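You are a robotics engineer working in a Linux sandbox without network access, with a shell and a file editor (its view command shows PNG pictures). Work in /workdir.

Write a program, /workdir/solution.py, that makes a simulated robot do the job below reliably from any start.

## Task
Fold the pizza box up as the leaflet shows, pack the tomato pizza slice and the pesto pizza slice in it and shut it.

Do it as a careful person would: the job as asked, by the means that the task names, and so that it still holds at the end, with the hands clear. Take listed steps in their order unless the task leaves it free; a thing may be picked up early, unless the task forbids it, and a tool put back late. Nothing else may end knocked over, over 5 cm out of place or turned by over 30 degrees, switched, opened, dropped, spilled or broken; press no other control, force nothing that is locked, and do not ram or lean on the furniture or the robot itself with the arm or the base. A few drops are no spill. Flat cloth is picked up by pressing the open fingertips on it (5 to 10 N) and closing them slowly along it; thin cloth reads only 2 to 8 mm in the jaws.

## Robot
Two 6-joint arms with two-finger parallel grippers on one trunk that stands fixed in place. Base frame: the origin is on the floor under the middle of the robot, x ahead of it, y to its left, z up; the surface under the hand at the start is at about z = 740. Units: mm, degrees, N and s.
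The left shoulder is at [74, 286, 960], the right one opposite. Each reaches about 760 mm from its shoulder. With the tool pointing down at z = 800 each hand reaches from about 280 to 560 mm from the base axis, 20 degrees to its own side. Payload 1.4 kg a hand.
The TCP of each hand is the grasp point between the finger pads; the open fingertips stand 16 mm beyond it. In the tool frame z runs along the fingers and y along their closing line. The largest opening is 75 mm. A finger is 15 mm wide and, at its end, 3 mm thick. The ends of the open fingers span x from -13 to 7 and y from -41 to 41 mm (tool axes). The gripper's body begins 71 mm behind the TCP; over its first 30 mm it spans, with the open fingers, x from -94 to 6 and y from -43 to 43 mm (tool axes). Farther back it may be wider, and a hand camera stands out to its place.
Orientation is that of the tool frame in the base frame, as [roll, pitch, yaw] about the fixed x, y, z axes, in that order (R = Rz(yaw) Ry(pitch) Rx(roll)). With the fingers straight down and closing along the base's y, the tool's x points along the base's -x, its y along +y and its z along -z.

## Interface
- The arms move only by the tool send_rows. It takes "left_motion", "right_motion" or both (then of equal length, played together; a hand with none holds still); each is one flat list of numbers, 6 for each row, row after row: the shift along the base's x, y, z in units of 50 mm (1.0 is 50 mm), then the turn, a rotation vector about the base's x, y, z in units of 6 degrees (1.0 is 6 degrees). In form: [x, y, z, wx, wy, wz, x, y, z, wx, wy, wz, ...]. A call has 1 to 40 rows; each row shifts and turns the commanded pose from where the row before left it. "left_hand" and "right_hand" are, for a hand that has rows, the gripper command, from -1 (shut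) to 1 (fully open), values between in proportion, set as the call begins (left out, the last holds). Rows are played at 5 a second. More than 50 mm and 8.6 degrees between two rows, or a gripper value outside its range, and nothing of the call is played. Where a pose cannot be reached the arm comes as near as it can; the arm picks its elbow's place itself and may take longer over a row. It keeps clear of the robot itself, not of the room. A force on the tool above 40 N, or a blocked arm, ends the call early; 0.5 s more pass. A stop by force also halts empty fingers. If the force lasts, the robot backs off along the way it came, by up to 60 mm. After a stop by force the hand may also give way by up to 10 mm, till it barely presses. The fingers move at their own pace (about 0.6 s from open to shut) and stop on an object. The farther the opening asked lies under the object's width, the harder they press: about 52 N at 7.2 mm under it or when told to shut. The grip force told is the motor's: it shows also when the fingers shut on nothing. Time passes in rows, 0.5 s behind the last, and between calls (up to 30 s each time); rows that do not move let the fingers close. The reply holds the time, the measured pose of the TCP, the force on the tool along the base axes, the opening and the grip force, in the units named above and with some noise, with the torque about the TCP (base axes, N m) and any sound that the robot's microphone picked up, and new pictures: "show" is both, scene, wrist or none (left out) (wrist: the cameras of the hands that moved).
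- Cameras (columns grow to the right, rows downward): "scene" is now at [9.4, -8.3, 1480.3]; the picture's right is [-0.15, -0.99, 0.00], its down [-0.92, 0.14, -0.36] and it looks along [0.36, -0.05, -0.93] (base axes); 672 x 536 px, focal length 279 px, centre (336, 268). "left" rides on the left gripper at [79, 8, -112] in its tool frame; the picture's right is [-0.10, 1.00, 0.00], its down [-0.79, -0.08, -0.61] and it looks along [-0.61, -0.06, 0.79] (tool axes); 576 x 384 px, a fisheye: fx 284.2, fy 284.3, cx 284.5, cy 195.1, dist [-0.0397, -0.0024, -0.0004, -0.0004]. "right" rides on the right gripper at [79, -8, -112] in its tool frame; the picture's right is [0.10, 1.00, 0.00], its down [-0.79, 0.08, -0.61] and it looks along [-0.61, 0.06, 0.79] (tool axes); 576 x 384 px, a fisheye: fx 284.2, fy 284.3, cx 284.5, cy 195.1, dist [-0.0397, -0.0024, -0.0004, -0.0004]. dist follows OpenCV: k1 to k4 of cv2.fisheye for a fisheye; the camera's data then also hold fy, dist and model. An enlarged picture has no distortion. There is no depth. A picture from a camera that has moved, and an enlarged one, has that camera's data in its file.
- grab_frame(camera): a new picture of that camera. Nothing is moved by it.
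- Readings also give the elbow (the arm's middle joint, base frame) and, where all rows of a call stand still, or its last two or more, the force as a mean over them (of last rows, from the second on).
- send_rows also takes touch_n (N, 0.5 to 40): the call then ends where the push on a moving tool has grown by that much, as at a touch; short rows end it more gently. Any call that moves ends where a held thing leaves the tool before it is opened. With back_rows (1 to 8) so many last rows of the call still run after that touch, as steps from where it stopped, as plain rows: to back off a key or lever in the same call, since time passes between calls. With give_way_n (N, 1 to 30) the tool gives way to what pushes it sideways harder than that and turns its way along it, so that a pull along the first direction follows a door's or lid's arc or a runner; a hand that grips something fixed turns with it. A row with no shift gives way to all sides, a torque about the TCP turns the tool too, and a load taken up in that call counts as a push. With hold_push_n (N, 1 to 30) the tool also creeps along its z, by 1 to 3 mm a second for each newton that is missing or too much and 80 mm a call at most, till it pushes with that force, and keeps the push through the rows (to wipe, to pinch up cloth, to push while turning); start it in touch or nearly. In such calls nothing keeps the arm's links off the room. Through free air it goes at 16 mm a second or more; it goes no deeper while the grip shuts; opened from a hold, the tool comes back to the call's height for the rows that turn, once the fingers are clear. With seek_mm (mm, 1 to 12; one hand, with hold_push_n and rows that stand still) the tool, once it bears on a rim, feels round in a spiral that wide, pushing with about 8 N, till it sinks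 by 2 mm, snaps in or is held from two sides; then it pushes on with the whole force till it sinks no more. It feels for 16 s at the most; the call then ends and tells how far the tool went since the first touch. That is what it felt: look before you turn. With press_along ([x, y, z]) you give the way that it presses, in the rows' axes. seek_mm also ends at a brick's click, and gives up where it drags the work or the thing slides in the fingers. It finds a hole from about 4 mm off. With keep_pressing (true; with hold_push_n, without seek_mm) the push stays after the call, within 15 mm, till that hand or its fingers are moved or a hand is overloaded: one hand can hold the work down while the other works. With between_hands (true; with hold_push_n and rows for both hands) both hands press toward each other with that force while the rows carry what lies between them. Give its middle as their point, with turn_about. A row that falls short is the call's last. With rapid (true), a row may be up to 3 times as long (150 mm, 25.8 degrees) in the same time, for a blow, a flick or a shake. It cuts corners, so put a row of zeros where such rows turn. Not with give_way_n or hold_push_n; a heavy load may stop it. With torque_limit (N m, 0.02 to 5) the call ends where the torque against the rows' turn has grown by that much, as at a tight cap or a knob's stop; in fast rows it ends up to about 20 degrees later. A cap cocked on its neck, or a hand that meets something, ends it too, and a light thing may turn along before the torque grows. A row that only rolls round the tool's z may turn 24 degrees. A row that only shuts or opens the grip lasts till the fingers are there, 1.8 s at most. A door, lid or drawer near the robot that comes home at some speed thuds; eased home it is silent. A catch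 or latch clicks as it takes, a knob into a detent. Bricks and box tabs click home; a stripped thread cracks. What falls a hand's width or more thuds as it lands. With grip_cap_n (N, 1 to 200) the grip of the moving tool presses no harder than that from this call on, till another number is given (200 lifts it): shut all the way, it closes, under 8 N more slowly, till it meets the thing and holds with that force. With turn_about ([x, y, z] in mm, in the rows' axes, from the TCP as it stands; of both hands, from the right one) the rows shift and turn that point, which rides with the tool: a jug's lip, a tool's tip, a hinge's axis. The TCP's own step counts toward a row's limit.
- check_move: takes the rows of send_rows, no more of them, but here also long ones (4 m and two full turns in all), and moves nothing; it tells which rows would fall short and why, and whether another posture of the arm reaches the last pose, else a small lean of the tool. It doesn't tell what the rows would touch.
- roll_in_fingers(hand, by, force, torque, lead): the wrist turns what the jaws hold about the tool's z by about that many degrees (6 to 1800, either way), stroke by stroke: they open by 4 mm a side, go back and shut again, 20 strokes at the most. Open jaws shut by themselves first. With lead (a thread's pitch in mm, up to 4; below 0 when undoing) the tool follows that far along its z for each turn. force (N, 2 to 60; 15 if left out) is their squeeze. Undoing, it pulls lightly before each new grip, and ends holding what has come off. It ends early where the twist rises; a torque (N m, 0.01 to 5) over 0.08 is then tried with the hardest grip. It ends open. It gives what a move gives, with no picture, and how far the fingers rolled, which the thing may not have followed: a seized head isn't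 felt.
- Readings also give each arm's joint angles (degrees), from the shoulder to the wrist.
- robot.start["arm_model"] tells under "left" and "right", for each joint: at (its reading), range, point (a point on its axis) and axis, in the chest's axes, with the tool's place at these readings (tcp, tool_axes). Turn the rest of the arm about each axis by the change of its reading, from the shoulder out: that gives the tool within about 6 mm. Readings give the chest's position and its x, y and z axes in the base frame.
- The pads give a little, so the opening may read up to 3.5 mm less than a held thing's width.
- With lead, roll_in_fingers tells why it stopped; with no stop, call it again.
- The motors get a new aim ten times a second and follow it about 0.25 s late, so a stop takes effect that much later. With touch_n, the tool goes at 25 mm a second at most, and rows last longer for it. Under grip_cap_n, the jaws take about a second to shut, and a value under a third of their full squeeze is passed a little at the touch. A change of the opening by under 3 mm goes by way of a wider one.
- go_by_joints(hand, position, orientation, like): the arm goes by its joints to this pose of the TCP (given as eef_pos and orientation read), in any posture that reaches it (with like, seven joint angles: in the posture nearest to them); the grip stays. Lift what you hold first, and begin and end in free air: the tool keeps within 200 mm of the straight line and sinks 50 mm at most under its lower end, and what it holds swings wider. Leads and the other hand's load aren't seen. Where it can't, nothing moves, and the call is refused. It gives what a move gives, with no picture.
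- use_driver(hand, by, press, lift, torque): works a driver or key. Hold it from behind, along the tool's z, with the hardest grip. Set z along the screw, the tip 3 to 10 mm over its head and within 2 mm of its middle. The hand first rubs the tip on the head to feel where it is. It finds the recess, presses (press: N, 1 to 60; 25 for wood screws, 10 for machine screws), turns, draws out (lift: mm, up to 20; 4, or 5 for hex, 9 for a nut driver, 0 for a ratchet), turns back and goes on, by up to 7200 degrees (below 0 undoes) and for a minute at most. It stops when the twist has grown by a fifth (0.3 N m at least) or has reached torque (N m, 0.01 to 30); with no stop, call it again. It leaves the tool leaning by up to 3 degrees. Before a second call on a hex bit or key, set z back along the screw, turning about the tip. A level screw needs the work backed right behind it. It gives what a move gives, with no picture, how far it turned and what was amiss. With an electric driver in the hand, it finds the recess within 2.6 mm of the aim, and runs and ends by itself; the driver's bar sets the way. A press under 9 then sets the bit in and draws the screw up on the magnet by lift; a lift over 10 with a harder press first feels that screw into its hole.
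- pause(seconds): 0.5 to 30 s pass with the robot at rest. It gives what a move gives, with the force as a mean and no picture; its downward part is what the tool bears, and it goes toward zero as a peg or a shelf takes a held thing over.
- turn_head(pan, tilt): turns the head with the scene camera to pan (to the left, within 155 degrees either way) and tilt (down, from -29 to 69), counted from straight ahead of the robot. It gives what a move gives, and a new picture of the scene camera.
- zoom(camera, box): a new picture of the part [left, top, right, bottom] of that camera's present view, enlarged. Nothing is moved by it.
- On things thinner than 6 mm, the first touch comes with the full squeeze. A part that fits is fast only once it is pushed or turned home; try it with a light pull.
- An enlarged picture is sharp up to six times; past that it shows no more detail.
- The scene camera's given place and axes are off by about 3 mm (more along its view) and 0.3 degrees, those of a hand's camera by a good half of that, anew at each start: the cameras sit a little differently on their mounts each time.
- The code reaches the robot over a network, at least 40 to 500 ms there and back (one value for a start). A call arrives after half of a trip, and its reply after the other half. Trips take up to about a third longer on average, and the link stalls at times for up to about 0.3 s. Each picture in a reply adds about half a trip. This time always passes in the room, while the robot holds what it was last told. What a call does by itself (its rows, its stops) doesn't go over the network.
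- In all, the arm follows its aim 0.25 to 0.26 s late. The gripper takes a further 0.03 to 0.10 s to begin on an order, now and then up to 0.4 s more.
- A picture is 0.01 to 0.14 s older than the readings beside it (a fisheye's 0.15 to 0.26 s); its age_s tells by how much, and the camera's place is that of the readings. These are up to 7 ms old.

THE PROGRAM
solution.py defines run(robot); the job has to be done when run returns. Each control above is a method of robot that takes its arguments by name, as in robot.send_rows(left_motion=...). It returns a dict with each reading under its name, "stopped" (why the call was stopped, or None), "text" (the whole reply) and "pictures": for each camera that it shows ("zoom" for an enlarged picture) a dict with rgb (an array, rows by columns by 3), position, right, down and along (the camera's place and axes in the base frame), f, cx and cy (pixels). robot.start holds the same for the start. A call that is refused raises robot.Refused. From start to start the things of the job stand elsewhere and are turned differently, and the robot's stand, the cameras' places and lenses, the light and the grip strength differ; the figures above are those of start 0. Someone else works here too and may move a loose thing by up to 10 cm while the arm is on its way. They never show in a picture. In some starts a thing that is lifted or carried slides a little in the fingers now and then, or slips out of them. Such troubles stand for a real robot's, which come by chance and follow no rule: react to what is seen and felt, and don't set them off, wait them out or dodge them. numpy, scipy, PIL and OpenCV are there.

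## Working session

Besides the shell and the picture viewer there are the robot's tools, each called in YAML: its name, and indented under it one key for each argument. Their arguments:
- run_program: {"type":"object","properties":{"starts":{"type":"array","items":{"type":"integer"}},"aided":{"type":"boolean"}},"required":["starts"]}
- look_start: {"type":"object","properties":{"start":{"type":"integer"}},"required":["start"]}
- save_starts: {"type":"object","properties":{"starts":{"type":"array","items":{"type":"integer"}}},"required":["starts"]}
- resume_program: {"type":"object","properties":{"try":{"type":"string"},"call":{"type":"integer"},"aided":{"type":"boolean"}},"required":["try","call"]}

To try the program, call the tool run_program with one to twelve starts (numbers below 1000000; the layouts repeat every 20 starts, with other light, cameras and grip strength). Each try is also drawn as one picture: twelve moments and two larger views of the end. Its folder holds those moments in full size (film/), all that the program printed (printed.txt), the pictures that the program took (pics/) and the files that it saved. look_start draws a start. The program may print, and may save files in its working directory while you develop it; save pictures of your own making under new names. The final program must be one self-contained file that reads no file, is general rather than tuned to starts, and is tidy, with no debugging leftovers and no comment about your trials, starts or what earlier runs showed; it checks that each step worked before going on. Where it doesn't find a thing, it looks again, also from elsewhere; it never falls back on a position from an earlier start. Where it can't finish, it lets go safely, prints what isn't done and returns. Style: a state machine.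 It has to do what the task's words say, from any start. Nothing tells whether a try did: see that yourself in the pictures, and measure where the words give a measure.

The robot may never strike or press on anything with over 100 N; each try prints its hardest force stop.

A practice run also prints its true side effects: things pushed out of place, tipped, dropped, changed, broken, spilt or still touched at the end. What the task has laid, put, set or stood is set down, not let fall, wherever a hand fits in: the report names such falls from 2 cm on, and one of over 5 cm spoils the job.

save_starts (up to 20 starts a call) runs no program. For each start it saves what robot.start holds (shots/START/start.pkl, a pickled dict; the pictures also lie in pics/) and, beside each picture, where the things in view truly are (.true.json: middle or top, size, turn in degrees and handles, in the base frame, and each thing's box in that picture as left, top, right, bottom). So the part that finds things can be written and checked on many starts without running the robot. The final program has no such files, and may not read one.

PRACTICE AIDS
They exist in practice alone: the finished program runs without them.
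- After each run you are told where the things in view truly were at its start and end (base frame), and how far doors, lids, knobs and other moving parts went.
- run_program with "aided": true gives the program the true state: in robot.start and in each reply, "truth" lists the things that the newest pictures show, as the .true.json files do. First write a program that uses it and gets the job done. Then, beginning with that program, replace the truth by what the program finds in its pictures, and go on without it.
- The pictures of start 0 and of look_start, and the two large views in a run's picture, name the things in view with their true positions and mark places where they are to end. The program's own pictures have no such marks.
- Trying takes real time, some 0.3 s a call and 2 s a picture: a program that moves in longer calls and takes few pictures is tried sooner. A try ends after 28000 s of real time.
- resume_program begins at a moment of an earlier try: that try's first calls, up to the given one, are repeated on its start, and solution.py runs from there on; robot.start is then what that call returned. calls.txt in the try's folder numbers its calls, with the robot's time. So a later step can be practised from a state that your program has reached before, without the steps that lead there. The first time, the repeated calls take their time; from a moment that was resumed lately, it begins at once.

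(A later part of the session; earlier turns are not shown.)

```bash
cd /workdir; cat src/h_folds.py
```

```text
# --------------------------------------------------------------------------- folding

LENGTH = {'side': 36.5, 'wing': 29.0, 'flap': 28.6, 'top': 40.3}
STROKE_PRESS, STROKE_PULL, STROKE_ROLL = 22, 3.5, 24
SPARE, WALL_GRIP = 5, 7.8
ROLL_IN = [(70, 1, -35, 0), (64, 14, -35, 0), (56, 30, -35, 0), (44, 44, -35, 0), (28, 54, -35, 36),
           (12, 59, -35, 36), (-3, 60, -35, 36), (-14, 57, -30, 36), (-22, 51, -20, 36),
           (-26, 44, -10, 36), (-27, 35, 0, 36), (-26, 26, 0, 36), (-24, 18, 0, 36)]
CATCH = [(-21, 45, -35, 75), (-30, 54, -35, 75), (-39, 64, -35, 75), (-49, 71, -35, 75), (-58, 72, -35, 75),
         (-47, 64, -35, 62), (-38, 55, -35, 49), (-29, 47, -35, 36), (-29, 40, -27, 33), (-29, 33, -17, 31),
         (-28, 27, -8, 30), (-27, 22, 0, 29), (-25, 18, 0, 29)]
FRONT_GUESSES = [dict(front=front, top=top, inner=inner) for front, top, inner in (
    (90, 78, 100), (53, 43, 16), (52, 55, 64), (34, 80, 98), (25, 15, 5))]


class Grasp(namedtuple('Grasp', 'hand flip pitch')):
    """Hand poses with the jaws across a crease.

    In a crease's frame the origin is on the hinge, +x points to the panel that is folded and
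    +z up. A positive roll leans the hand the way the panel folds.
    """

    def axes(self, roll):
        return turn(-Y, roll) @ turn(X, self.pitch) @ down(-90 * self.flip)

    def at(self, x, z, roll, width, push=None):
        """The inner fingertip at a point."""
        heel = 6 * abs(sin(self.pitch))
        return Pose(self.axes(roll), vec(x + width / 2 * cos(roll), 0, z + heel + width / 2 * sin(roll)), push)

    def astride(self, x, width, roll, height=0.0, push=None, share=1.0):
        """The inner fingertip over the card, or pushing on it with a share of the push."""
        pose = self.at(x, HALF + height + 3 * sin(max(roll, 0)), roll, width, push)
        return pose._replace(at=-self.flip * Y * width / 2 * share)


def grasps(hands, *pitches):
    return [Grasp(hand, flip, pitch) for pitch in (0, *pitches) for hand in hands for flip in (1, -1)]


def outer_face(radius, angle):
    """A point on the underside of a folded panel, from the top of the card at its hinge."""
    return vec(radius * cos(angle) + HALF * sin(angle), radius * sin(angle) - HALF * cos(angle) - HALF)


def stance(length, angle):
    """The inner fingertip's place and the roll at which open jaws just span a panel's edge."""
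    edge = outer_face(length, angle)
    depth = min(20, edge[1] + 3)
    inner = max(-50, edge[0] - math.sqrt(70 ** 2 + depth ** 2 - edge[1] ** 2))
    way = edge - (inner, 0)
    roll = bearing(*way) - math.degrees(math.asin(depth / np.linalg.norm(way)))
    return inner, roll - 0.5 if angle < 15 else max(roll, 0)


def over_front(yaw, lean, z, press=None):
    return Pose(down(yaw, lean), vec(0, -81, z), None if press is None else -Z * press)


def pressing_role(hands, leans):
    return {(hand, yaw, lean): [over_front(yaw, lean, 40, 18), over_front(yaw, lean, 65)]
            for lean in leans for hand in hands for yaw in (90, -90)}


class Folder(Planner):
    """Makes the folds."""

    def crease(self, name, along=0):
        """A crease's frame in the box frame."""
        panel = PANELS[name]
        axes = np.array([np.cross(Z, panel.axis), -panel.axis, Z]).T
        return self.belief.panel(panel.parent) * Frame(axes, panel.hinge - panel.axis * along)

    def tilt(self, name):
        """How far a panel's free edge has come up."""
        return self.belief.angle(name) + (name == 'top') * 0.83 * self.belief.angle('inner')

    def fold(self, name, wanted, least, goal=None, hold=0):
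        """Strokes a panel until it stays up; card springs back, so it is bent on to a goal."""
        for count in range(16):
            angle = self.tilt(name)
            if name in self.belief.finished or angle >= least - (count > 8) * 4:
                return self.belief.finish(name) if goal else None
            bent = self.stroke(name, goal, hold, (0, 12, -12)[count % 3] * (angle < 10))
            if bent and angle > wanted - 25:
                goal = min(170, goal + min(12, (wanted - self.tilt(name)) / 0.6))
        raise Trouble('the %s does not stay up' % name)

    def stance(self, name):
        return stance(LENGTH[name.strip('+-')], self.tilt(name))

    def stroke_role(self, name, along=0):
        inner, roll = self.stance(name)
        push, crease = vec(-STROKE_PULL, 0, -STROKE_PRESS), self.crease(name, along)
        return {g: [placed(crease, pose) for pose in (
            g.astride(inner, 40, STROKE_ROLL, 0, push, 1.4), g.astride(inner, OPEN, roll, 0, push),
            g.astride(inner + SPARE, OPEN, roll, 8), g.astride(inner + SPARE, OPEN, roll, 45))]
            for g in grasps(HANDS, -10, 10)}

    def stroke(self, name, goal, hold, along):
        """One finger holds the card down inside the crease, the other draws the panel's edge up."""
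        def hover(height):
            inner, roll = self.stance(name)
            return placed(self.crease(name, along), grasp.astride(inner + SPARE, OPEN, roll, height))

        grasp = self.arrange(self.stroke_role(name, along))
        hand = grasp.hand
        self.approach(hand, hover(45), OPEN)
        self.look(hand, self.do(hand, self.belief.box, hover(8), step=12, still=2, show='wrist'))
        angle, arm = self.tilt(name), self.arms[hand]
        try:
            bent = self.draw_up(name, grasp, self.belief.box * self.crease(name, along), goal, hold)
            over = bent
        except Trouble:
            bent, over = False, goal and angle > 20 and arm.width < 42
            self.do(hand, HOME, self.feasible(hand, self.here(hand)), width=arm.width + 15, cap=200)
        self.lift_off(hand, 14)
        self.belief.loosen(PLACE, [14, 14, 3, 0])
        children = [child for child in CREASES if PANELS[child].parent == name]
        self.belief.unsettle(children, 16 if over and goal > 140 else 8)
        if name == 'top':
            self.belief.unsettle([name], 5)
        else:
            self.belief.expect(name, max(angle, 0.6 * (goal - 15)) if over else angle + 12, 19)
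        self.look(hand, self.rise(hand, width=OPEN))
        return bent

    def draw_up(self, name, grasp, site, goal, hold):
        """The stroke itself. Returns whether it has bent the panel on to the goal."""
        hand, arm = grasp.hand, self.arms[grasp.hand]
        length, angle, (inner, roll) = LENGTH[name.strip('+-')], self.tilt(name), self.stance(name)
        low, first, trim = angle < 15, angle < 10 or not goal, np.zeros(3)

        def pressing(width, press, share, pull=STROKE_PULL):
            push = vec(-pull, 0, -STROKE_PRESS * press) + trim * press
            return grasp.astride(inner, width, roll, 0, push, share)

        way_down = [grasp.astride(inner + SPARE, OPEN, roll, 4)]
        inner += SPARE * (angle < 10 and name != 'top')
        way_down += [grasp.astride(inner, OPEN, roll, height) for height in (3, -1)]
        self.do(hand, site, *way_down, pressing(OPEN, 0.7, 0.6 if low else 1, 0), step=5)
        self.do(hand, site, pressing(71, 0.85, 0.7 if low else 1, STROKE_PULL / 2), width=58, cap=5, still=2, step=5)
        if angle < 4:
            inner = max(inner, (site.inverse() * self.belief.tool(hand))(-grasp.flip * Y * arm.width / 2)[0])
        pose = pressing(arm.width, 0.9, 0.85 if low else 1)
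        self.do(hand, site, pose, step=6)
        trim = np.clip((pose.push - site.R.T @ arm.pushing()) * (1, 0, 1), -4, 4)
        end = outer_face(0.78 * length, goal or 0) - (inner, 0)
        self.do(hand, site, pressing(arm.width, 1, 0.9 if low else 1), still=2, step=5,
                width=length + 4 if first else np.linalg.norm(end), cap=15 if angle < 10 else 13.5)
        for roll, cap in zip((9, 19) if first else (14, STROKE_ROLL), (15, 15) if angle < 10 else (11, 8.5)):
            self.do(hand, site, pressing(arm.width - 1, 1, 1.4), cap=cap, angle=3, step=8)
            if first and arm.squeeze < 3:
                break
        closed = max(np.linalg.norm(end), -inner) + 4
        if not first and closed <= arm.width < closed + 12:
            self.do(hand, site, pressing(arm.width - 6, 1, 1.4), cap=12, angle=3, step=8, still=1)
        bent = not first and angle > 16 and arm.width < closed
        if bent:
            self.do(hand, site, pressing(arm.width - 2, 1, 1.2), cap=22, angle=3, step=4, still=2)
            roll = min(STROKE_ROLL, bearing(*end))
            self.do(hand, site, pressing(np.linalg.norm(end), 0.8, 0.7, STROKE_PULL / 2), angle=3, step=4, still=1)
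            self.pause(hold)
        width = min(OPEN, arm.width + 25)
        self.do(hand, site, pressing(width, 0.4, 1, 0), pressing(width, 0.2, 1, 0), width=width, cap=200, step=8)
        return bent

    def fold_ear(self, name):
        """Pinches an ear from above and turns it well past square about its upright crease."""
        side, end = (1 if name[-1] == '+' else -1), (1 if name.startswith('back') else -1)
        corner, goal = flat(81.5 * side, 83.2 * end, 90 * end), 150

        def at(yaw, angle, z=24, out=0, push=None):
            return placed(corner * flat(0, 0, angle * side * end), Pose(down(yaw), vec(31, -out * side * end, z), push))

        angle = self.belief.angle(name)
        hand, yaw = self.arrange({(hand, yaw): [at(yaw, a) for a in np.linspace(goal, angle, 6)] + [at(yaw, angle, 60)]
                                  for hand in HANDS for yaw in (0, 180)})
        self.belief.unsettle([name], 16)
        self.approach(hand, at(yaw, angle, 58), 48)
        box, angle, out = self.belief.box, self.belief.angle(name), 26 * cos(self.belief.angle('side' + name[-1]))
        self.do(hand, box, at(yaw, angle, 48, out), at(yaw, angle, 24, out), step=12)
        self.do(hand, box, at(yaw, angle), width=0, still=3)
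        if self.arms[hand].width < 0.8:
            raise Trouble('the %s is not in the fingers' % name)
        self.do(hand, box, *(at(yaw, a, push=-Z * 5) for a in np.linspace(angle, goal, 20)[1:]), angle=8.5)
        self.pause(15)
        self.do(hand, box, *(at(yaw, a, push=-Z * 2) for a in np.linspace(goal, 100, 7)[1:]), angle=8.5)
        self.do(hand, HOME, self.here(hand), width=24)
        self.belief.loosen(PLACE, [10, 10, 3, 0])
        self.belief.expect(name, 87, 16)
        self.look(hand, self.rise(hand))
        if self.belief.angle(name) < 60:
            raise Trouble('the %s does not stay in' % name)
        self.belief.finish(name, 87)

    def roll_front(self):
        """Sweeps the front wall up, rolls its top over the ears and squeezes the inner wall in."""
        middle, crease, arm = flat(0, 35, -90, HALF), self.crease('front'), self.arms['right']
        curled = self.belief.angle('top') + self.belief.angle('inner') > 85
        way = CATCH if curled else [(95, 2, -35, 0), (72, 1, -35, 0)] + ROLL_IN
        holder, grasp, presser = self.arrange(
            {g: [placed(middle, g.astride(0, 0, 20, 0, -Z * 20)), placed(middle, g.astride(0, 0, 20, 70))]
             for g in grasps(['left'], -10, 10)},
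            {g: [placed(crease, g.at(*point)) for point in [(-26, 1, 0, 28)] + way[::2]]
             for g in grasps(['right'], -10, 10, -20, 20)},
            pressing_role(['right'], (-10, -20)), leeway=30)
        self.park('right')
        self.approach('left', placed(middle, holder.astride(0, 0, 20, 70)), 0)
        self.press_down('left', self.belief.box * middle, holder.astride(0, 0, 20), 20)
        self.approach('right', placed(crease, raised(grasp.at(*way[0]), 43)), way[0][3])
        site = self.belief.box * crease
        self.do('right', site, grasp.at(*way[0]), grasp.at(*way[1]), step=8)
        for point in way[2:]:
            push = site.R.T @ arm.pushing() * (1, 0, 1)
            push *= min(1, 14 / np.linalg.norm(push))
            self.do('right', site, grasp.at(*point, push), width=point[3], step=6, angle=4)
        self.do('right', site, grasp.at(-26, 15, 0, 28, -Z * 5), width=28, still=1, step=4)
        self.do('right', site, grasp.at(-26, 1.5, 0, 28, -Z * 8), step=3)
        self.do('right', site, grasp.at(-26, 5, 0, 28, 0 * Z), step=3)
        self.do('right', site, grasp.at(-8, 6, 0, 10, 0 * Z), width=0, still=4, step=3)
        self.do('right', site, grasp.at(-8, 7, 0, 10, 0 * Z), width=WALL_GRIP, still=4)
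        self.do('right', site, grasp.at(-8, 1.5, 0, 10, -Z * 18), step=2, still=1)
        self.do('right', site, grasp.at(-8, 1.5, 0, 10, -Z * 7), step=4)
        self.do('right', site, grasp.at(-10, 4, 0, 16, -Z), width=18, step=4, still=1)
        self.do('right', HOME, self.here('right'), width=66, still=2)
        self.belief.loosen(PLACE, [4, 4, 1, 0])
        self.check_front('right')
        self.press_front(*presser)
        self.lift_off('left', 70)

    def check_front(self, hand):
        reply = self.rise(hand)
        self.belief.decide(hand, Picture(reply['pictures'][hand]), FRONT_GUESSES)
        self.look(hand, reply)
        if not self.front_in():
            raise Trouble('the front wall has not stayed rolled in')

    def front_in(self):
        return self.belief.angle('front') > 75 and self.belief.angle('top') + self.belief.angle('inner') > 150

    def press_front(self, hand, *way):
        """Presses on the front wall's top until its tabs click into the slots."""
        self.approach(hand, over_front(*way, 65), 66)
        box = self.belief.box
        self.do(hand, box, over_front(*way, 52), step=8)
        self.reach(box, tries=2, **{hand: [over_front(*way, 44)]})
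        for press in (10, 18, 24):
            self.do(hand, box, over_front(*way, 40, press), step=3)
            if press > 10 and self.heard.count('click') > 1:
                break
        self.do(hand, box, over_front(*way, 41, 0), step=6)
        if self.heard.count('click') < 2:
            self.check_front(hand)
            raise Trouble('the tabs have not clicked home')
        self.lift_off(hand, 30)
        for name in ('front', 'top', 'inner', 'side-', 'side+'):
            self.belief.finish(name, 89)
```

```bash
cd /workdir; cat src/a_geometry.py src/b_blank.py src/c_arm.py
```

```text
"""Folds a pizza box from its flat blank, packs two slices in it and shuts it.

Units are mm, degrees and N. The box frame has its origin on the table under the
middle of the box's floor, +y toward the lid and +z up.
"""
import cmath
import copy
import math
import re
from collections import Counter, namedtuple

import cv2
import numpy as np
from scipy.spatial.transform import Rotation


class Trouble(Exception):
    """A step did not go as planned."""


# --------------------------------------------------------------------------- geometry

X, Y, Z = np.eye(3)
HANDS = ('left', 'right')


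def sin(degrees):
    return math.sin(math.radians(degrees))


def cos(degrees):
    return math.cos(math.radians(degrees))


def bearing(x, y):
    return math.degrees(math.atan2(y, x))


def wrap(degrees):
    return (degrees + 180) % 360 - 180


def vec(*values):
    return np.array(values, float)


def unit(v):
    return v / (np.linalg.norm(v, axis=-1, keepdims=True) + 1e-12)


def turn(axis, degrees):
    """Matrix of a turn about a unit axis."""
    x, y, z = axis
    k = np.array([[0, -z, y], [z, 0, -x], [-y, x, 0]])
    return np.eye(3) + sin(degrees) * k + (1 - cos(degrees)) * k @ k


def turn_vector(matrix):
    return np.degrees(Rotation.from_matrix(matrix).as_rotvec())


def turn_matrix(vector):
    return Rotation.from_rotvec(np.radians(vector)).as_matrix()


class Frame(namedtuple('Frame', 'R t')):
    """A rigid placement: maps local points to its parent's frame."""

    def __call__(self, points):
        return np.asarray(points, float) @ self.R.T + self.t

    def __mul__(self, other):
        return Frame(self.R @ other.R, self(other.t))

    def inverse(self):
        return Frame(self.R.T, -self.t @ self.R)


def flat(x, y, yaw, z=0.0):
    return Frame(turn(Z, yaw), vec(x, y, z))


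def swing(point, axis, degrees):
    """A turn about the line through a point."""
    R = turn(axis, degrees)
    return Frame(R, point - R @ point)


def between(a, b, share):
    return Frame(turn_matrix(turn_vector(b.R @ a.R.T) * share) @ a.R, a.t + (b.t - a.t) * share)


def apart(a, b):
    """Distance between two places on the table, with 2 mm for each degree."""
    return math.hypot(*(a.t - b.t)[:2], 2 * bearing(*(a.R.T @ b.R)[:2, 0]))


HOME = flat(0, 0, 0)

# --------------------------------------------------------------------------- the blank

HALF = 1.5


def mirror(outline):
    return [(-x, y) for x, y in outline[::-1]]


def symmetric(outline):
    return outline + mirror(outline)


SIDE = [(81.5, -83.2), (118, -83.2), (118, 83.2), (81.5, 83.2)]
FRONT_EAR = [(84, -83.2), (84, -129.3), (106.5, -129.3), (116.2, -110), (116.2, -83.2)]
BACK_EAR = [(84, 83.2), (116.2, 83.2), (116.2, 108), (106.5, 127.6), (84, 127.6)]
WING = [(77, 130), (82, 131), (88, 135), (95, 143.5), (106, 161.5), (106, 268.8), (77, 280)]

Panel = namedtuple('Panel', 'parent hinge axis outline')
PANELS = {
    'base': Panel(None, None, None, symmetric([(81.5, -86.6), (81.5, 86.6)])),
    'side+': Panel('base', vec(81.5, 0, 0), -Y, SIDE),
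    'side-': Panel('base', vec(-81.5, 0, 0), Y, mirror(SIDE)),
    'front ear+': Panel('side+', vec(100, -83.2, 0), -X, FRONT_EAR),
    'front ear-': Panel('side-', vec(-100, -83.2, 0), -X, mirror(FRONT_EAR)),
    'back ear+': Panel('side+', vec(100, 83.2, 0), X, BACK_EAR),
    'back ear-': Panel('side-', vec(-100, 83.2, 0), X, mirror(BACK_EAR)),
    'front': Panel('base', vec(0, -86.6, 0), -X,
                   symmetric([(82.5, -123.7), (82.5, -91), (81, -86.6)])),
    'top': Panel('front', vec(0, -123.7, 0), -X, symmetric([(78, -130.5), (78, -123.7)])),
    'inner': Panel('top', vec(0, -130.5, 0), -X, symmetric(
        [(26, -164), (28, -167), (60, -167), (62, -164), (75, -164), (78, -130.5)])),
    'back': Panel('base', vec(0, 86.6, 0), X, symmetric([(81, 86.6), (81, 123.7)])),
    'lid': Panel('back', vec(0, 123.7, 0), X, symmetric([(77, 123.7), (77, 286.9)])),
    'wing+': Panel('lid', vec(77, 210, 0), -Y, WING),
    'wing-': Panel('lid', vec(-77, 210, 0), Y, mirror(WING)),
    'flap': Panel('lid', vec(0, 286.9, 0), X, symmetric([(71.5, 286.9), (60.3, 315.5)])),
}
NAMES = list(PANELS)
CREASES = NAMES[1:]


def lineage(name):
    """The creases that carry a panel, its own first."""
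    return [name] + lineage(PANELS[name].parent) if PANELS[name].parent else []


def panel_frames(angles):
    """Where each panel's part of the flat pattern lies in the box frame."""
    frames = {'base': flat(0, 0, 0, HALF)}
    for name, angle in zip(CREASES, angles):
        panel = PANELS[name]
        frames[name] = frames[panel.parent] * swing(panel.hinge, panel.axis, angle)
    return list(frames.values())


class Pattern:
    """The flat pattern as a lookup table, and points along all of its edges."""
    CORNER, SCALE, GAP = vec(-125, -175), 4, 4.0

    def __init__(self):
        self.table = np.full((500 * self.SCALE, 250 * self.SCALE), 255, np.uint8)
        rows = []
        for label, panel in enumerate(PANELS.values()):
            outline = np.array(panel.outline, float)
            cv2.fillPoly(self.table, [np.round((outline - self.CORNER) * self.SCALE).astype(np.int32)], label)
            for a, b in zip(outline, np.roll(outline, -1, 0)):
                length, along = np.linalg.norm(b - a), unit(b - a)
                count = int(length / self.GAP - 0.2)
                rows += [[label, *(a + along * (1 + (i + 0.5) / count * (length - 2))), 0, *along, 0]
                         for i in range(count)]
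        rows = np.array(rows)
        self.owner, self.points, self.along = rows[:, 0].astype(int), rows[:, 1:4], rows[:, 4:7]
        self.outward = np.cross(self.along, Z)
        self.carries = np.array([[c in lineage(n) for c in CREASES] for n in NAMES])

    def label(self, xy):
        index = (xy - self.CORNER) * self.SCALE + 0.5
        index = np.clip(index, 0, vec(*self.table.shape[::-1]) - 1).astype(int)
        return self.table[index[..., 1], index[..., 0]]

    def cast(self, frames, eye, rays, skip=None, panels=None):
        """How far along each ray the first panel lies, and which it is (-1 for none)."""
        reach, which = np.full(len(rays), np.inf), np.full(len(rays), -1)
        for k in range(len(frames)) if panels is None else panels:
            start, way = frames[k].inverse()(eye), rays @ frames[k].R
            for face in (-HALF, 0, HALF):
                s = (face - start[2]) / (way[:, 2] + 1e-9)
                hit = (self.label(start[:2] + s[:, None] * way[:, :2]) == k) & (s > 0) & (s < reach)
                if skip is not None:
                    hit &= skip != k
                reach[hit], which[hit] = s[hit], k
        return reach, which


PATTERN = Pattern()

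# --------------------------------------------------------------------------- the arms

TIP = vec(0, 0, 16)
OPEN = 75.0
JOINTS = [0, 1, 3, 4, 5, 6]
STIFFNESS = vec(80, 80, 80, 10, 10, 10)
PLAY = vec(0.33, 0.15, 0.12, 0.1, 0.22, 0.5)
DRAG = vec(0.16, 0.35, 0.25, 0.15, 0.2, 0.2)
SAG = vec(0, 0.06, 0.25, 0.5, 0.5, 1.5)
MOST_GIVE = 130
USUAL = vec(0, 20, 95, 65, 90, 0)
ERRORS = vec(0.45, 0.7, 0.8, 3, 1.3, 2.6, 2.5, 2.5, 2.5)
HAND = np.array([(x, side * y, z) for side in (-1, 1) for x, y, z in (
    (0, 41, 0), (-25, 45, -25), (6, 43, -87), (-45, 43, -87), (-94, 43, -87), (-94, 43, -117),
    (95, 22, -112), (95, 22, -150), (0, 40, -182), (-85, 40, -182))], float)
FINGERS = HAND[:, 2] > -50
GRIPPER = (HAND[:, 2] > -120) & (HAND[:, 0] < 50)

Pose = namedtuple('Pose', 'R t push at', defaults=(None, vec(0, 0, 0)))
Pose.__doc__ = """Tool axes, the middle between the fingertips, and a push made at a tool point."""


def placed(frame, pose):
    push = None if pose.push is None else frame.R @ pose.push
    return Pose(frame.R @ pose.R, frame(pose.t), push, pose.at)


def raised(pose, height):
    return Pose(pose.R, pose.t + Z * height)


def drawn_back(pose, distance):
    return Pose(pose.R, pose.t - pose.R @ Z * distance)


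def off_platform(tool):
    """How far a hand keeps from the platform that carries the robot's trunk."""
    points = Frame(tool.R, tool.t)(HAND)
    return np.maximum(points[:, 0] - np.where(GRIPPER, 190, 165), points[:, 2] - np.where(GRIPPER, 905, 870)).min()


def down(yaw, lean=0):
    """Tool axes with the fingers down, closing along y at yaw 0, the wrist leaning toward +y."""
    return turn(-X, lean) @ turn(Z, yaw) @ np.diag([-1.0, 1, -1])


class Chain:
    """Kinematics of one arm, from the base frame to the middle between the fingertips."""

    def __init__(self, model, chest):
        self.zero = np.array(model['at'])[JOINTS]
        self.limits = np.array(model['range'])[JOINTS]
        self.axes = unit(np.array(model['axis'])[JOINTS]) @ chest.R.T
        self.points = chest(np.array(model['point'])[JOINTS])
        u, _, v = np.linalg.svd(np.array(model['tool_axes']).T)
        self.tool = chest * Frame(u @ v, model['tcp'] + u @ v @ TIP)
        roll = self.axes[5]
        self.wrist = self.points[5] + roll * ((self.points[4] - self.points[5]) @ roll)
        self.wrist_in_tool = self.tool.inverse()(self.wrist)
        self.ahead = np.cross(self.axes[1], Z)
        self.upright = np.cross(self.axes[4], self.axes[1])

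    def usual_errors(self):
        """Mean and covariance of the joints' zero errors and of a shift that offsets them in the usual posture."""
        tool, axes, points = self.forward(USUAL)
        spread = np.eye(9)
        spread[6:, :6] = -np.radians(np.cross(axes, tool(-TIP) - points)).T
        return np.r_[np.zeros(6), spread[6:, :6] @ self.sag(USUAL) - 1.5 * Z], spread * ERRORS ** 2 @ spread.T

    def corrected(self, errors):
        """The arm as it truly is, given its errors."""
        chain, shift = copy.copy(self), errors[6:]
        chain.zero, chain.points, chain.wrist = self.zero - errors[:6], self.points + shift, self.wrist + shift
        chain.tool = Frame(self.tool.R, self.tool.t + shift)
        return chain

    def forward(self, q):
        """The tool's frame, and each joint's axis and a point on it."""
        frame, axes, points = HOME, [], []
        for axis, point, angle in zip(self.axes, self.points, q - self.zero):
            axes.append(frame.R @ axis)
            points.append(frame(point))
            frame = frame * swing(point, axis, angle)
        return frame * self.tool, np.array(axes), np.array(points)

    def inverse(self, pose):
        """Joint angles for a pose, and their least margin to a limit (below 0: out of reach)."""
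        def planar(v):
            return complex(v @ self.ahead, v[2])

        def angle(c):
            return math.degrees(cmath.phase(c))

        origin, pitch_axis, roll_axis = self.points[0], self.axes[1], self.axes[5]
        wrist = pose.t + pose.R @ self.wrist_in_tool - origin
        pan = wrap(bearing(*self.ahead[:2]) - bearing(*wrist[:2]))
        back = turn(Z, pan)
        R = back @ pose.R @ self.tool.R.T
        spindle = R @ roll_axis
        sway = math.degrees(math.asin(roll_axis @ pitch_axis)
                            - math.asin(max(-1, min(1, spindle @ pitch_axis))))
        pitch = angle(planar(self.upright) / (planar(spindle) + 1e-9))
        rest = (turn(pitch_axis, pitch) @ turn(self.axes[4], sway)).T @ R @ self.axes[4]
        roll = bearing(rest @ self.axes[4], rest @ np.cross(roll_axis, self.axes[4]))
        shoulder, elbow, fore, centre = (planar(p - origin) for p in (*self.points[1:4], self.wrist))
        goal = planar(back @ wrist) - (centre - fore) * cmath.rect(1, -math.radians(pitch)) - shoulder
        upper, lower = elbow - shoulder, fore - elbow
        bend = (abs(goal) ** 2 - abs(upper) ** 2 - abs(lower) ** 2) / (2 * abs(upper) * abs(lower))
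        flex = math.degrees(math.acos(max(-1, min(0.95, bend)))) + angle(lower / upper)
        lift = angle((upper + lower * cmath.rect(1, -math.radians(flex))) / goal)
        middle = self.limits.mean(1)
        change = vec(-pan * self.axes[0, 2], lift, flex, pitch - lift - flex, sway, roll)
        q = middle + wrap(self.zero + change - middle)
        return q, min(self.margin(q), (0.96 - bend) * 60)

    def margin(self, q):
        return np.minimum(q - self.limits[:, 0], self.limits[:, 1] - q).min()

    def nearest(self, pose):
        """A pose turned as little as the joints' limits demand, and moved only if that is not enough."""
        for _ in range(8):
            q, margin = self.inverse(pose)
            if margin > 2:
                return pose
            tool = self.forward(np.clip(q, *(self.limits + (5, -5)).T))[0]
            pose = Pose(tool.R, pose.t)
        return Pose(*tool)

    def give(self, q, pose):
        """How far the joints trail their command under a pose's push, and the tool with them."""
        tool, axes, points = self.forward(q)
        angles = np.degrees(np.cross(axes, tool(pose.at) - points) @ pose.push / 1000 / STIFFNESS)
        return angles, np.linalg.norm(self.forward(q + angles)[0](-TIP) - tool(-TIP))

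    def sag(self, q):
        """How far the links hang below what the motors read."""
        tool, axes, points = self.forward(q)
        weights = (((points[1] + points[2]) / 2, 15, 1), ((points[2] + points[3]) / 2, 10, 2),
                   (points[4], 4, 3), (tool((-20, 0, -126)), 9, 5))
        load = sum(-np.cross(axes, centre - points)[:, 2] * weight * (np.arange(6) <= link)
                   for centre, weight, link in weights)
        return SAG * load / 1000


class Arm:
    """What is known of one arm: its readings, its last command and the slack in its joints."""

    def __init__(self, name, start):
        self.name = name
        self.chain = Chain(start['arm_model'][name], Frame(np.eye(3), vec(0, 0, start['chest position'][2])))
        self.q = np.array(start[name + '_joint angles'])[JOINTS]
        self.slack = np.zeros(6)
        self.lead, self.trim, self.aimed = np.zeros(6), np.zeros(6), self.q
        self.lens_shift = np.zeros(3)
        self.read(start)
        self.command, self.adrift = self.reading, False

    def read(self, reply):
        R = Rotation.from_euler('xyz', reply[self.name + '_orientation'], degrees=True).as_matrix()
        self.reading = Frame(R, reply[self.name + '_eef_pos'] + R @ TIP)
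        self.width = reply[self.name + '_grip_width']
        self.squeeze = reply[self.name + '_grasp_force']
        self.follow(self.chain.inverse(self.reading)[0])

    def follow(self, q):
        """The links trail the motors within the joints' play."""
        self.slack = np.clip(self.slack - (q - self.q), -PLAY, PLAY)
        self.q = q

    def links(self):
        return self.q + self.slack + self.chain.sag(self.q)

    def command_for(self, pose, true_chain):
        """The command that brings the true tool to a pose, through slack, drag and softness."""
        q, margin = true_chain.inverse(pose)
        if margin < 0:
            raise Trouble('a pose of the %s hand is out of reach' % self.name)
        q = q - self.chain.sag(q) + self.trim
        if pose.push is None:
            extra = self.lead = np.clip(self.lead + 4 * (q - self.aimed), -PLAY - DRAG, PLAY + DRAG)
        else:
            extra, distance = true_chain.give(q, pose)
            extra, self.lead = extra * min(1, MOST_GIVE / (distance + 1e-9)), np.zeros(6)
        self.aimed = q
        return self.chain.forward(np.clip(q + extra, *(self.chain.limits + (1, -1)).T))[0]

    def pushing(self):
        """The force that the fingertips exert, from how far the joints trail their command."""
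        tool, axes, points = self.chain.forward(self.q)
        weight = 1 / (DRAG * STIFFNESS)
        levers = np.cross(axes, tool.t - points) / 1000
        torques = np.radians(self.chain.inverse(self.command)[0] - self.q) * STIFFNESS
        return np.linalg.lstsq(levers * weight[:, None], torques * weight, rcond=None)[0]
```

```bash
cd /workdir; cat src/f_motion.py src/g_places.py
```

```text
# --------------------------------------------------------------------------- moving

PARKED = {'left': Pose(down(35), vec(230, 500, 960)), 'right': Pose(down(-35), vec(230, -500, 960))}
HEAD_VIEWS = ((0, 62), (-25, 60), (20, 62))
TABLE_HALVES = {'right': vec(440, -130, 0), 'left': vec(440, 130, 0)}


class Body:
    """Moves the hands through poses and keeps the belief up to date."""

    def __init__(self, robot):
        self.robot = robot
        self.arms = {hand: Arm(hand, robot.start) for hand in HANDS}
        pictures = {name: Picture(data) for name, data in robot.start['pictures'].items()}
        self.belief = Belief(self.arms, pictures)
        self.heard, self.caution, self.held = '', 0, None
        for hand, arm in self.arms.items():
            arm.lens_shift = find_lens_shift(pictures[hand], arm.reading, arm.width)

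    @property
    def room(self):
        return self.belief.room

    def take(self, reply):
        for hand, arm in self.arms.items():
            before = arm.q
            arm.read(reply)
            moved = np.abs(arm.q - before)
            drift = min(0.07, 0.02 * moved.max()) + 0.003 * moved
            self.belief.loosen(OFFSETS[hand], np.r_[drift * vec(1, 1, 1, 2, 2, 2), 0, 0, 0])
        self.heard += ' '.join(re.findall(r'heard:.*', reply['text']))
        return reply

    def pause(self, seconds):
        if seconds:
            self.take(self.robot.pause(seconds=seconds))

    def rows(self, hand, commands, step, angle):
        rows, last = [], self.arms[hand].command
        for goal in commands:
            count = max(1, math.ceil(np.linalg.norm(goal(-TIP) - last(-TIP)) / step),
                        math.ceil(np.linalg.norm(turn_vector(goal.R @ last.R.T)) / angle))
            rows += [between(last, goal, (i + 1) / count) for i in range(count)]
            last = goal
        return rows or [last]

    def send(self, plans, count, options):
        for hand, plan in plans.items():
            arm, rows = self.arms[hand], []
            for i in range(count):
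                goal = plan[min(i, len(plan) - 1)]
                rows += [*(goal(-TIP) - arm.command(-TIP)) / 50, *turn_vector(goal.R @ arm.command.R.T) / 6]
                arm.command = goal
                if i < len(plan) - 1:
                    arm.follow(arm.chain.inverse(goal)[0])
            options[hand + '_motion'] = [float(v) for v in rows]
        return self.take(self.robot.send_rows(**options))

    def move(self, step=20, angle=6, still=0, widths=None, cap=None, show=None, **ways):
        """Plays each hand's list of poses in the base frame; widths are set as the move begins."""
        plans = {hand: [self.arms[hand].command_for(pose, self.belief.chain(hand)) for pose in poses]
                 for hand, poses in ways.items()}
        options = {hand + '_hand': max(-1.0, min(1.0, float(2 * width / OPEN - 1)))
                   for hand, width in (widths or {}).items()}
        if cap:
            options['grip_cap_n'] = cap
        for _ in range(20):
            plans = {hand: self.rows(hand, plan, step + 0.01, angle + 0.01) for hand, plan in plans.items()}
            count = max(map(len, plans.values())) + still
            played = min(count, 40)
            reply = self.send(plans, played, dict(options, show=show) if show and played == count else options)
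            options = {}
            if reply['stopped']:
                for hand, arm in self.arms.items():
                    plans.setdefault(hand, [arm.command])
                    arm.command, arm.adrift = arm.reading, True
                if 'left the tool' not in reply['stopped']:
                    raise Trouble('the arm stopped: %s' % reply['stopped'])
                played = int(re.search(r'\d+', reply['stopped']).group()) - 1
            elif 'out of reach' in reply['text']:
                for hand in plans:
                    self.arms[hand].command, self.arms[hand].adrift = self.arms[hand].reading, True
                self.caution += 6 * ("robot's body" in reply['text'])
                raise Trouble('the arm fell short of a pose')
            elif played == count:
                return reply
            plans = {hand: plan[played:] or plan[-1:] for hand, plan in plans.items()}
        raise Trouble('a move keeps being stopped')

    def do(self, hand, site, *poses, width=None, **options):
        """Moves one hand through poses given in a site's frame."""
        return self.move(widths=None if width is None else {hand: width},
                         **{hand: [placed(site, pose) for pose in poses]}, **options)

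    def reach(self, site, tries=3, **ways):
        """Moves to poses, and then trims off what the joints' friction has left undone."""
        ways = {hand: [placed(site, pose._replace(push=0 * Z) if pose.push is None else pose) for pose in poses]
                for hand, poses in ways.items()}
        for attempt in range(tries):
            self.move(step=6, angle=3, **ways)
            ways = {hand: poses[-1:] for hand, poses in ways.items()}
            misses = {hand: np.linalg.norm(pose.t - self.belief.tool(hand).t) for hand, (pose,) in ways.items()}
            if max(misses.values()) < 1.5 or attempt == tries - 1:
                return
            for hand, (pose,) in ways.items():
                arm = self.arms[hand]
                miss = self.belief.chain(hand).inverse(pose)[0] - arm.links()
                arm.trim = arm.trim + np.clip(miss, -2, 2) * (misses[hand] > 1)

    def here(self, hand, site=HOME):
        return Pose(*(site.inverse() * self.belief.tool(hand)))

    def press_down(self, hand, site, pose, force):
        """Sets the fingertips down gently at a pose and presses there."""
        self.do(hand, site, raised(pose, 9), step=12)
        self.do(hand, site, raised(pose, -2), pose._replace(push=-Z * force), step=5)

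    def feasible(self, hand, pose):
        """The nearest pose within the joints' limits that keeps off the platform."""
        chain = self.belief.chain(hand)
        pose = chain.nearest(pose)
        command = self.arms[hand].chain.forward(chain.inverse(pose)[0])[0]
        return chain.nearest(Pose(pose.R, pose.t + X * max(0, self.caution - off_platform(command))))

    def lift_off(self, hand, height=55, **options):
        self.arms[hand].trim, here = np.zeros(6), self.here(hand)
        heights = [z for z in (4, 14, 28) if z < height] + [height]
        return self.do(hand, HOME, *(self.feasible(hand, raised(here, z)) for z in heights), **options)

    def route(self, hand, goal, floor):
        """Poses from here to a goal, by the joints, over a floor and clear of tall things."""
        chain = self.belief.chain(hand)

        def cleared(pose):
            pose = chain.nearest(raised(pose, max(0, floor - pose.t[2])))
            while self.room and pose.t[0] > 280 and self.room.hits(Frame(pose.R, pose.t)(HAND)):
                pose = chain.nearest(Pose(pose.R, pose.t - 10 * X + 2 * Z))
            return self.feasible(hand, pose)

        ends = [cleared(self.belief.tool(hand)), cleared(goal)]
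        first, last = (chain.inverse(p)[0] for p in ends)
        count = math.ceil(np.abs(last - first).max() / 8)
        way = [chain.forward(first + (last - first) * (i + 1) / count)[0] for i in range(count - 1)]
        return [pose for pose in [ends[0], *map(cleared, way), ends[1]] if chain.inverse(pose)[1] > 0] + [goal]

    def floor(self):
        """A height for the fingertips that clears the box."""
        return self.belief.box.t[2] + max(60, self.belief.edges()[:, 2].max() + 30)

    def travel(self, hand, goal, floor=None, **options):
        """Takes a hand through free air to a pose; after a stop its command is first set anew."""
        arm = self.arms[hand]
        if arm.adrift:
            self.take(self.robot.go_by_joints(
                hand=hand, position=arm.command(-TIP).tolist(), like=np.insert(arm.q, 2, 0).tolist(),
                orientation=Rotation.from_matrix(arm.command.R).as_euler('xyz', degrees=True).tolist()))
            arm.adrift = False
        return self.do(hand, HOME, *self.route(hand, goal, floor or self.floor()), step=40, angle=8, **options)

    def park(self, *hands):
        for hand in hands:
            if np.linalg.norm(self.here(hand).t - PARKED[hand].t) > 60:
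                self.travel(hand, PARKED[hand], max(860, self.floor()))

    def views(self, zoom=False):
        """Pictures of the table from the head and then from each hand, for as long as they are wanted."""
        self.park(*HANDS)
        for pan, tilt in HEAD_VIEWS:
            picture = Picture(self.take(self.robot.turn_head(pan=pan, tilt=tilt))['pictures']['scene'])
            if zoom:
                box = np.r_[picture.centre - picture.size / 4, picture.centre + picture.size / 4]
                picture = Picture(self.robot.zoom(camera='scene', box=box.astype(int).tolist())['pictures']['zoom'])
            yield 'scene', picture
        for hand, middle in TABLE_HALVES.items():
            yield hand, self.overlook(hand, middle)
            self.park(hand)

    def overlook(self, hand, place):
        """A hand's picture of a place on the table, from high up."""
        shoulder = self.arms[hand].chain.points[0] * (1, 1, 0)
        way = place * (1, 1, 0) - shoulder
        tip = shoulder + unit(way) * np.clip(np.linalg.norm(way) - 70, 280, 440) + 930 * Z
        pose = self.feasible(hand, Pose(down(bearing(*way[:2])), tip))
        return Picture(self.travel(hand, pose, max(900, self.floor()), still=2, show='wrist')['pictures'][hand])

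    def look(self, hand, reply):
        """Takes in a hand's picture of the box; where that is unclear, an empty hand looks again from higher up."""
        start = self.here(hand)
        for attempt, share in enumerate([0.6] if self.held else [0.8, 0.72, 0.62]):
            reply = self.rise(hand) if attempt else reply
            if self.belief.update(hand, Picture(reply['pictures'][hand]), share):
                return self.do(hand, HOME, self.feasible(hand, start)) if attempt else None
        raise Trouble('the %s camera does not show the box as expected' % hand)

    def rise(self, hand, **options):
        """Lifts a hand to where its camera sees most of the box, and takes a picture."""
        height = max(50, self.belief.box.t[2] + 105 - self.here(hand).t[2])
        return self.lift_off(hand, height, still=2, show='wrist', **options)

    def approach(self, hand, pose, width, floor=None):
        """Brings a hand to a pose in the box frame and looks whether the box is still there."""
        box = self.belief.box
        self.look(hand, self.travel(hand, placed(box, pose), floor, width=width, cap=200, still=2, show='wrist'))
        if apart(box, self.belief.box) > 45:
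            raise Trouble('the box has been moved')

# --------------------------------------------------------------------------- placing the box for a step

HANDY = (345, 100, 0)
SPOTS = sorted((flat(HANDY[0] + x, HANDY[1] + y, HANDY[2] + yaw) for x in range(-75, 121, 15)
                for y in range(-100, 201, 20) for yaw in range(-40, 41, 10)), key=lambda f: apart(f, flat(*HANDY)))
GOOD, FAIR = 7, 3


class Planner(Body):
    """Picks the hand and its posture for a step, and moves the box to where the step is easy.

    A role maps each option, a tuple that begins with a hand, to its poses in the box frame.
    Options are listed from the most to the least liked.
    """

    def ease(self, hand, pose, parts=slice(None)):
        """Room to spare at a pose, in degrees of joint travel or the like of it."""
        chain = self.belief.chain(hand)
        q, ease = chain.inverse(pose)
        if ease < 0:
            return ease
        if self.room.hits(Frame(pose.R, pose.t)(HAND[parts])):
            return -5
        if pose.push is not None:
            angles, distance = chain.give(q, pose)
            q = q + angles
            ease = min(ease, chain.margin(q), (MOST_GIVE + 25 - distance) / 5)
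        return min(ease, (off_platform(self.arms[hand].chain.forward(q)[0]) - self.caution) / 2)

    def choose(self, box, role, least=-99):
        """The most liked option that is easy with the box at a place, or else the easiest."""
        best = least, None
        for option, poses in role.items():
            ease = GOOD
            for pose in poses:
                ease = min(ease, self.ease(option[0], placed(box, pose)))
                if ease <= best[0]:
                    break
            else:
                best = ease, option
            if best[0] >= GOOD:
                break
        return best

    def best_spot(self, roles):
        """The place for the box that best serves some roles, and their ease there."""
        box, edges = self.belief.box, self.belief.edges()[::4]
        touching, best, worth = self.room.hits(box(edges)), (-3, box), -5
        for spot in SPOTS:
            bar = worth + apart(spot, flat(*HANDY)) / 60
            if bar >= GOOD:
                break
            spot = Frame(spot.R, spot.t + Z * box.t[2])
            ease = min(GOOD, (self.room.margin(spot) - 80) / 6)
            if ease <= bar or self.room.hits(spot(edges)):
                continue
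            for role in roles:
                if ease > bar:
                    ease = min(ease, self.choose(spot, role, bar)[0])
            if ease > bar and all(self.room.hits(between(box, spot, share)(edges)) <= touching
                                  for share in (0.2, 0.4, 0.6, 0.8)):
                best, worth = (ease, spot), worth + ease - bar
        return best

    def walls(self):
        return [sign for sign, name in ((-1, 'side-'), (1, 'side+')) if self.belief.angle(name) > 70]

    def empty(self):
        return True

    def arrange(self, *roles, leeway=50):
        """Moves the box if need be, parks the idle hand and returns an option for each role."""
        for attempt in range(5):
            box = self.belief.box
            eases, options = zip(*(self.choose(box, role) for role in roles))
            content = min(eases) >= FAIR and (not self.walls() or apart(box, flat(*HANDY)) < leeway)
            ease, spot = (FAIR, box) if content else self.best_spot(roles)
            if min(eases) >= max(0, min(FAIR, ease - 1) - attempt) and (apart(box, spot) < leeway or attempt > 1):
                self.park(*set(HANDS) - {option[0] for option in options})
                return options if len(roles) > 1 else options[0]
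            if ease < 0:
                break
            self.shift_box(spot)
        raise Trouble('no place is found for the box where the hands reach')

    def shift_box(self, goal):
        """Slides the box, held by a side wall or, while it is empty, by pressing on its floor."""
        box = self.belief.box
        grips = {(hand, x, yaw, lean): Pose(down(yaw, lean), vec(81.5 * x, -25, 25))
                 for lean in (0, 15, -15) for hand in HANDS for x in self.walls() for yaw in (90, -90)}
        if self.empty():
            grips.update({(hand, 0, yaw, lean): Pose(down(yaw, lean), vec(0, 20, 3 + 6 * abs(sin(lean))))
                          for lean in (0, 15, -15) for hand in HANDS for yaw in (90, -90)})
            grips.update({(hand, 0, yaw, 0): Pose(down(yaw), vec(0, 20, 3)) for hand in HANDS for yaw in (0, 180)})
        for share in (1, 0.6, 0.3):
            end = between(box, goal, share)
            ease, option = self.choose(box, {option: [raised(pose, 50), pose, placed(box.inverse() * end, pose)]
                                             for option, pose in grips.items()})
            if ease >= FAIR:
                break
        if ease < 0:
            raise Trouble('the box is out of reach')
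        (hand, wall, *_), pose = option, grips[option]
        self.park(*set(HANDS) - {hand})
        self.approach(hand, raised(pose, 50), 36 if wall else OPEN)
        (self.carry if wall else self.drag)(hand, pose, self.belief.box, end)
        self.belief.x[:3] = *end.t[:2], self.belief.x[2] + bearing(*(self.belief.box.R.T @ end.R)[:2, 0])
        self.belief.loosen(PLACE, [12, 12, 4, 0])
        self.look(hand, self.rise(hand))

    def carry(self, hand, pose, box, end):
        self.do(hand, box, raised(pose, 25), pose, step=12)
        self.do(hand, box, pose, width=0, still=2)
        self.do(hand, HOME, *(placed(between(box, end, share), pose) for share in (0.25, 0.5, 0.75, 1)),
                step=10, angle=3)
        self.do(hand, end, pose, width=26, still=1)

    def drag(self, hand, pose, box, end, press=16):
        self.press_down(hand, box, pose, press)
        goal = placed(end, pose)
        push = unit(goal.t - box(pose.t)) * press * 0.45 - Z * press
        self.do(hand, HOME, *(placed(between(box, end, share), pose)._replace(push=push)
                              for share in (0.2, 0.4, 0.6, 0.8, 1)), step=8, angle=2)
        aim = goal.t
        for _ in range(3):
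            miss = (goal.t - self.here(hand).t) * (1, 1, 0)
            if np.linalg.norm(miss) < 5:
                break
            aim = aim + miss
            self.do(hand, HOME, Pose(goal.R, aim, push), step=8)
        self.do(hand, HOME, self.here(hand)._replace(push=-Z * press), step=8)
```

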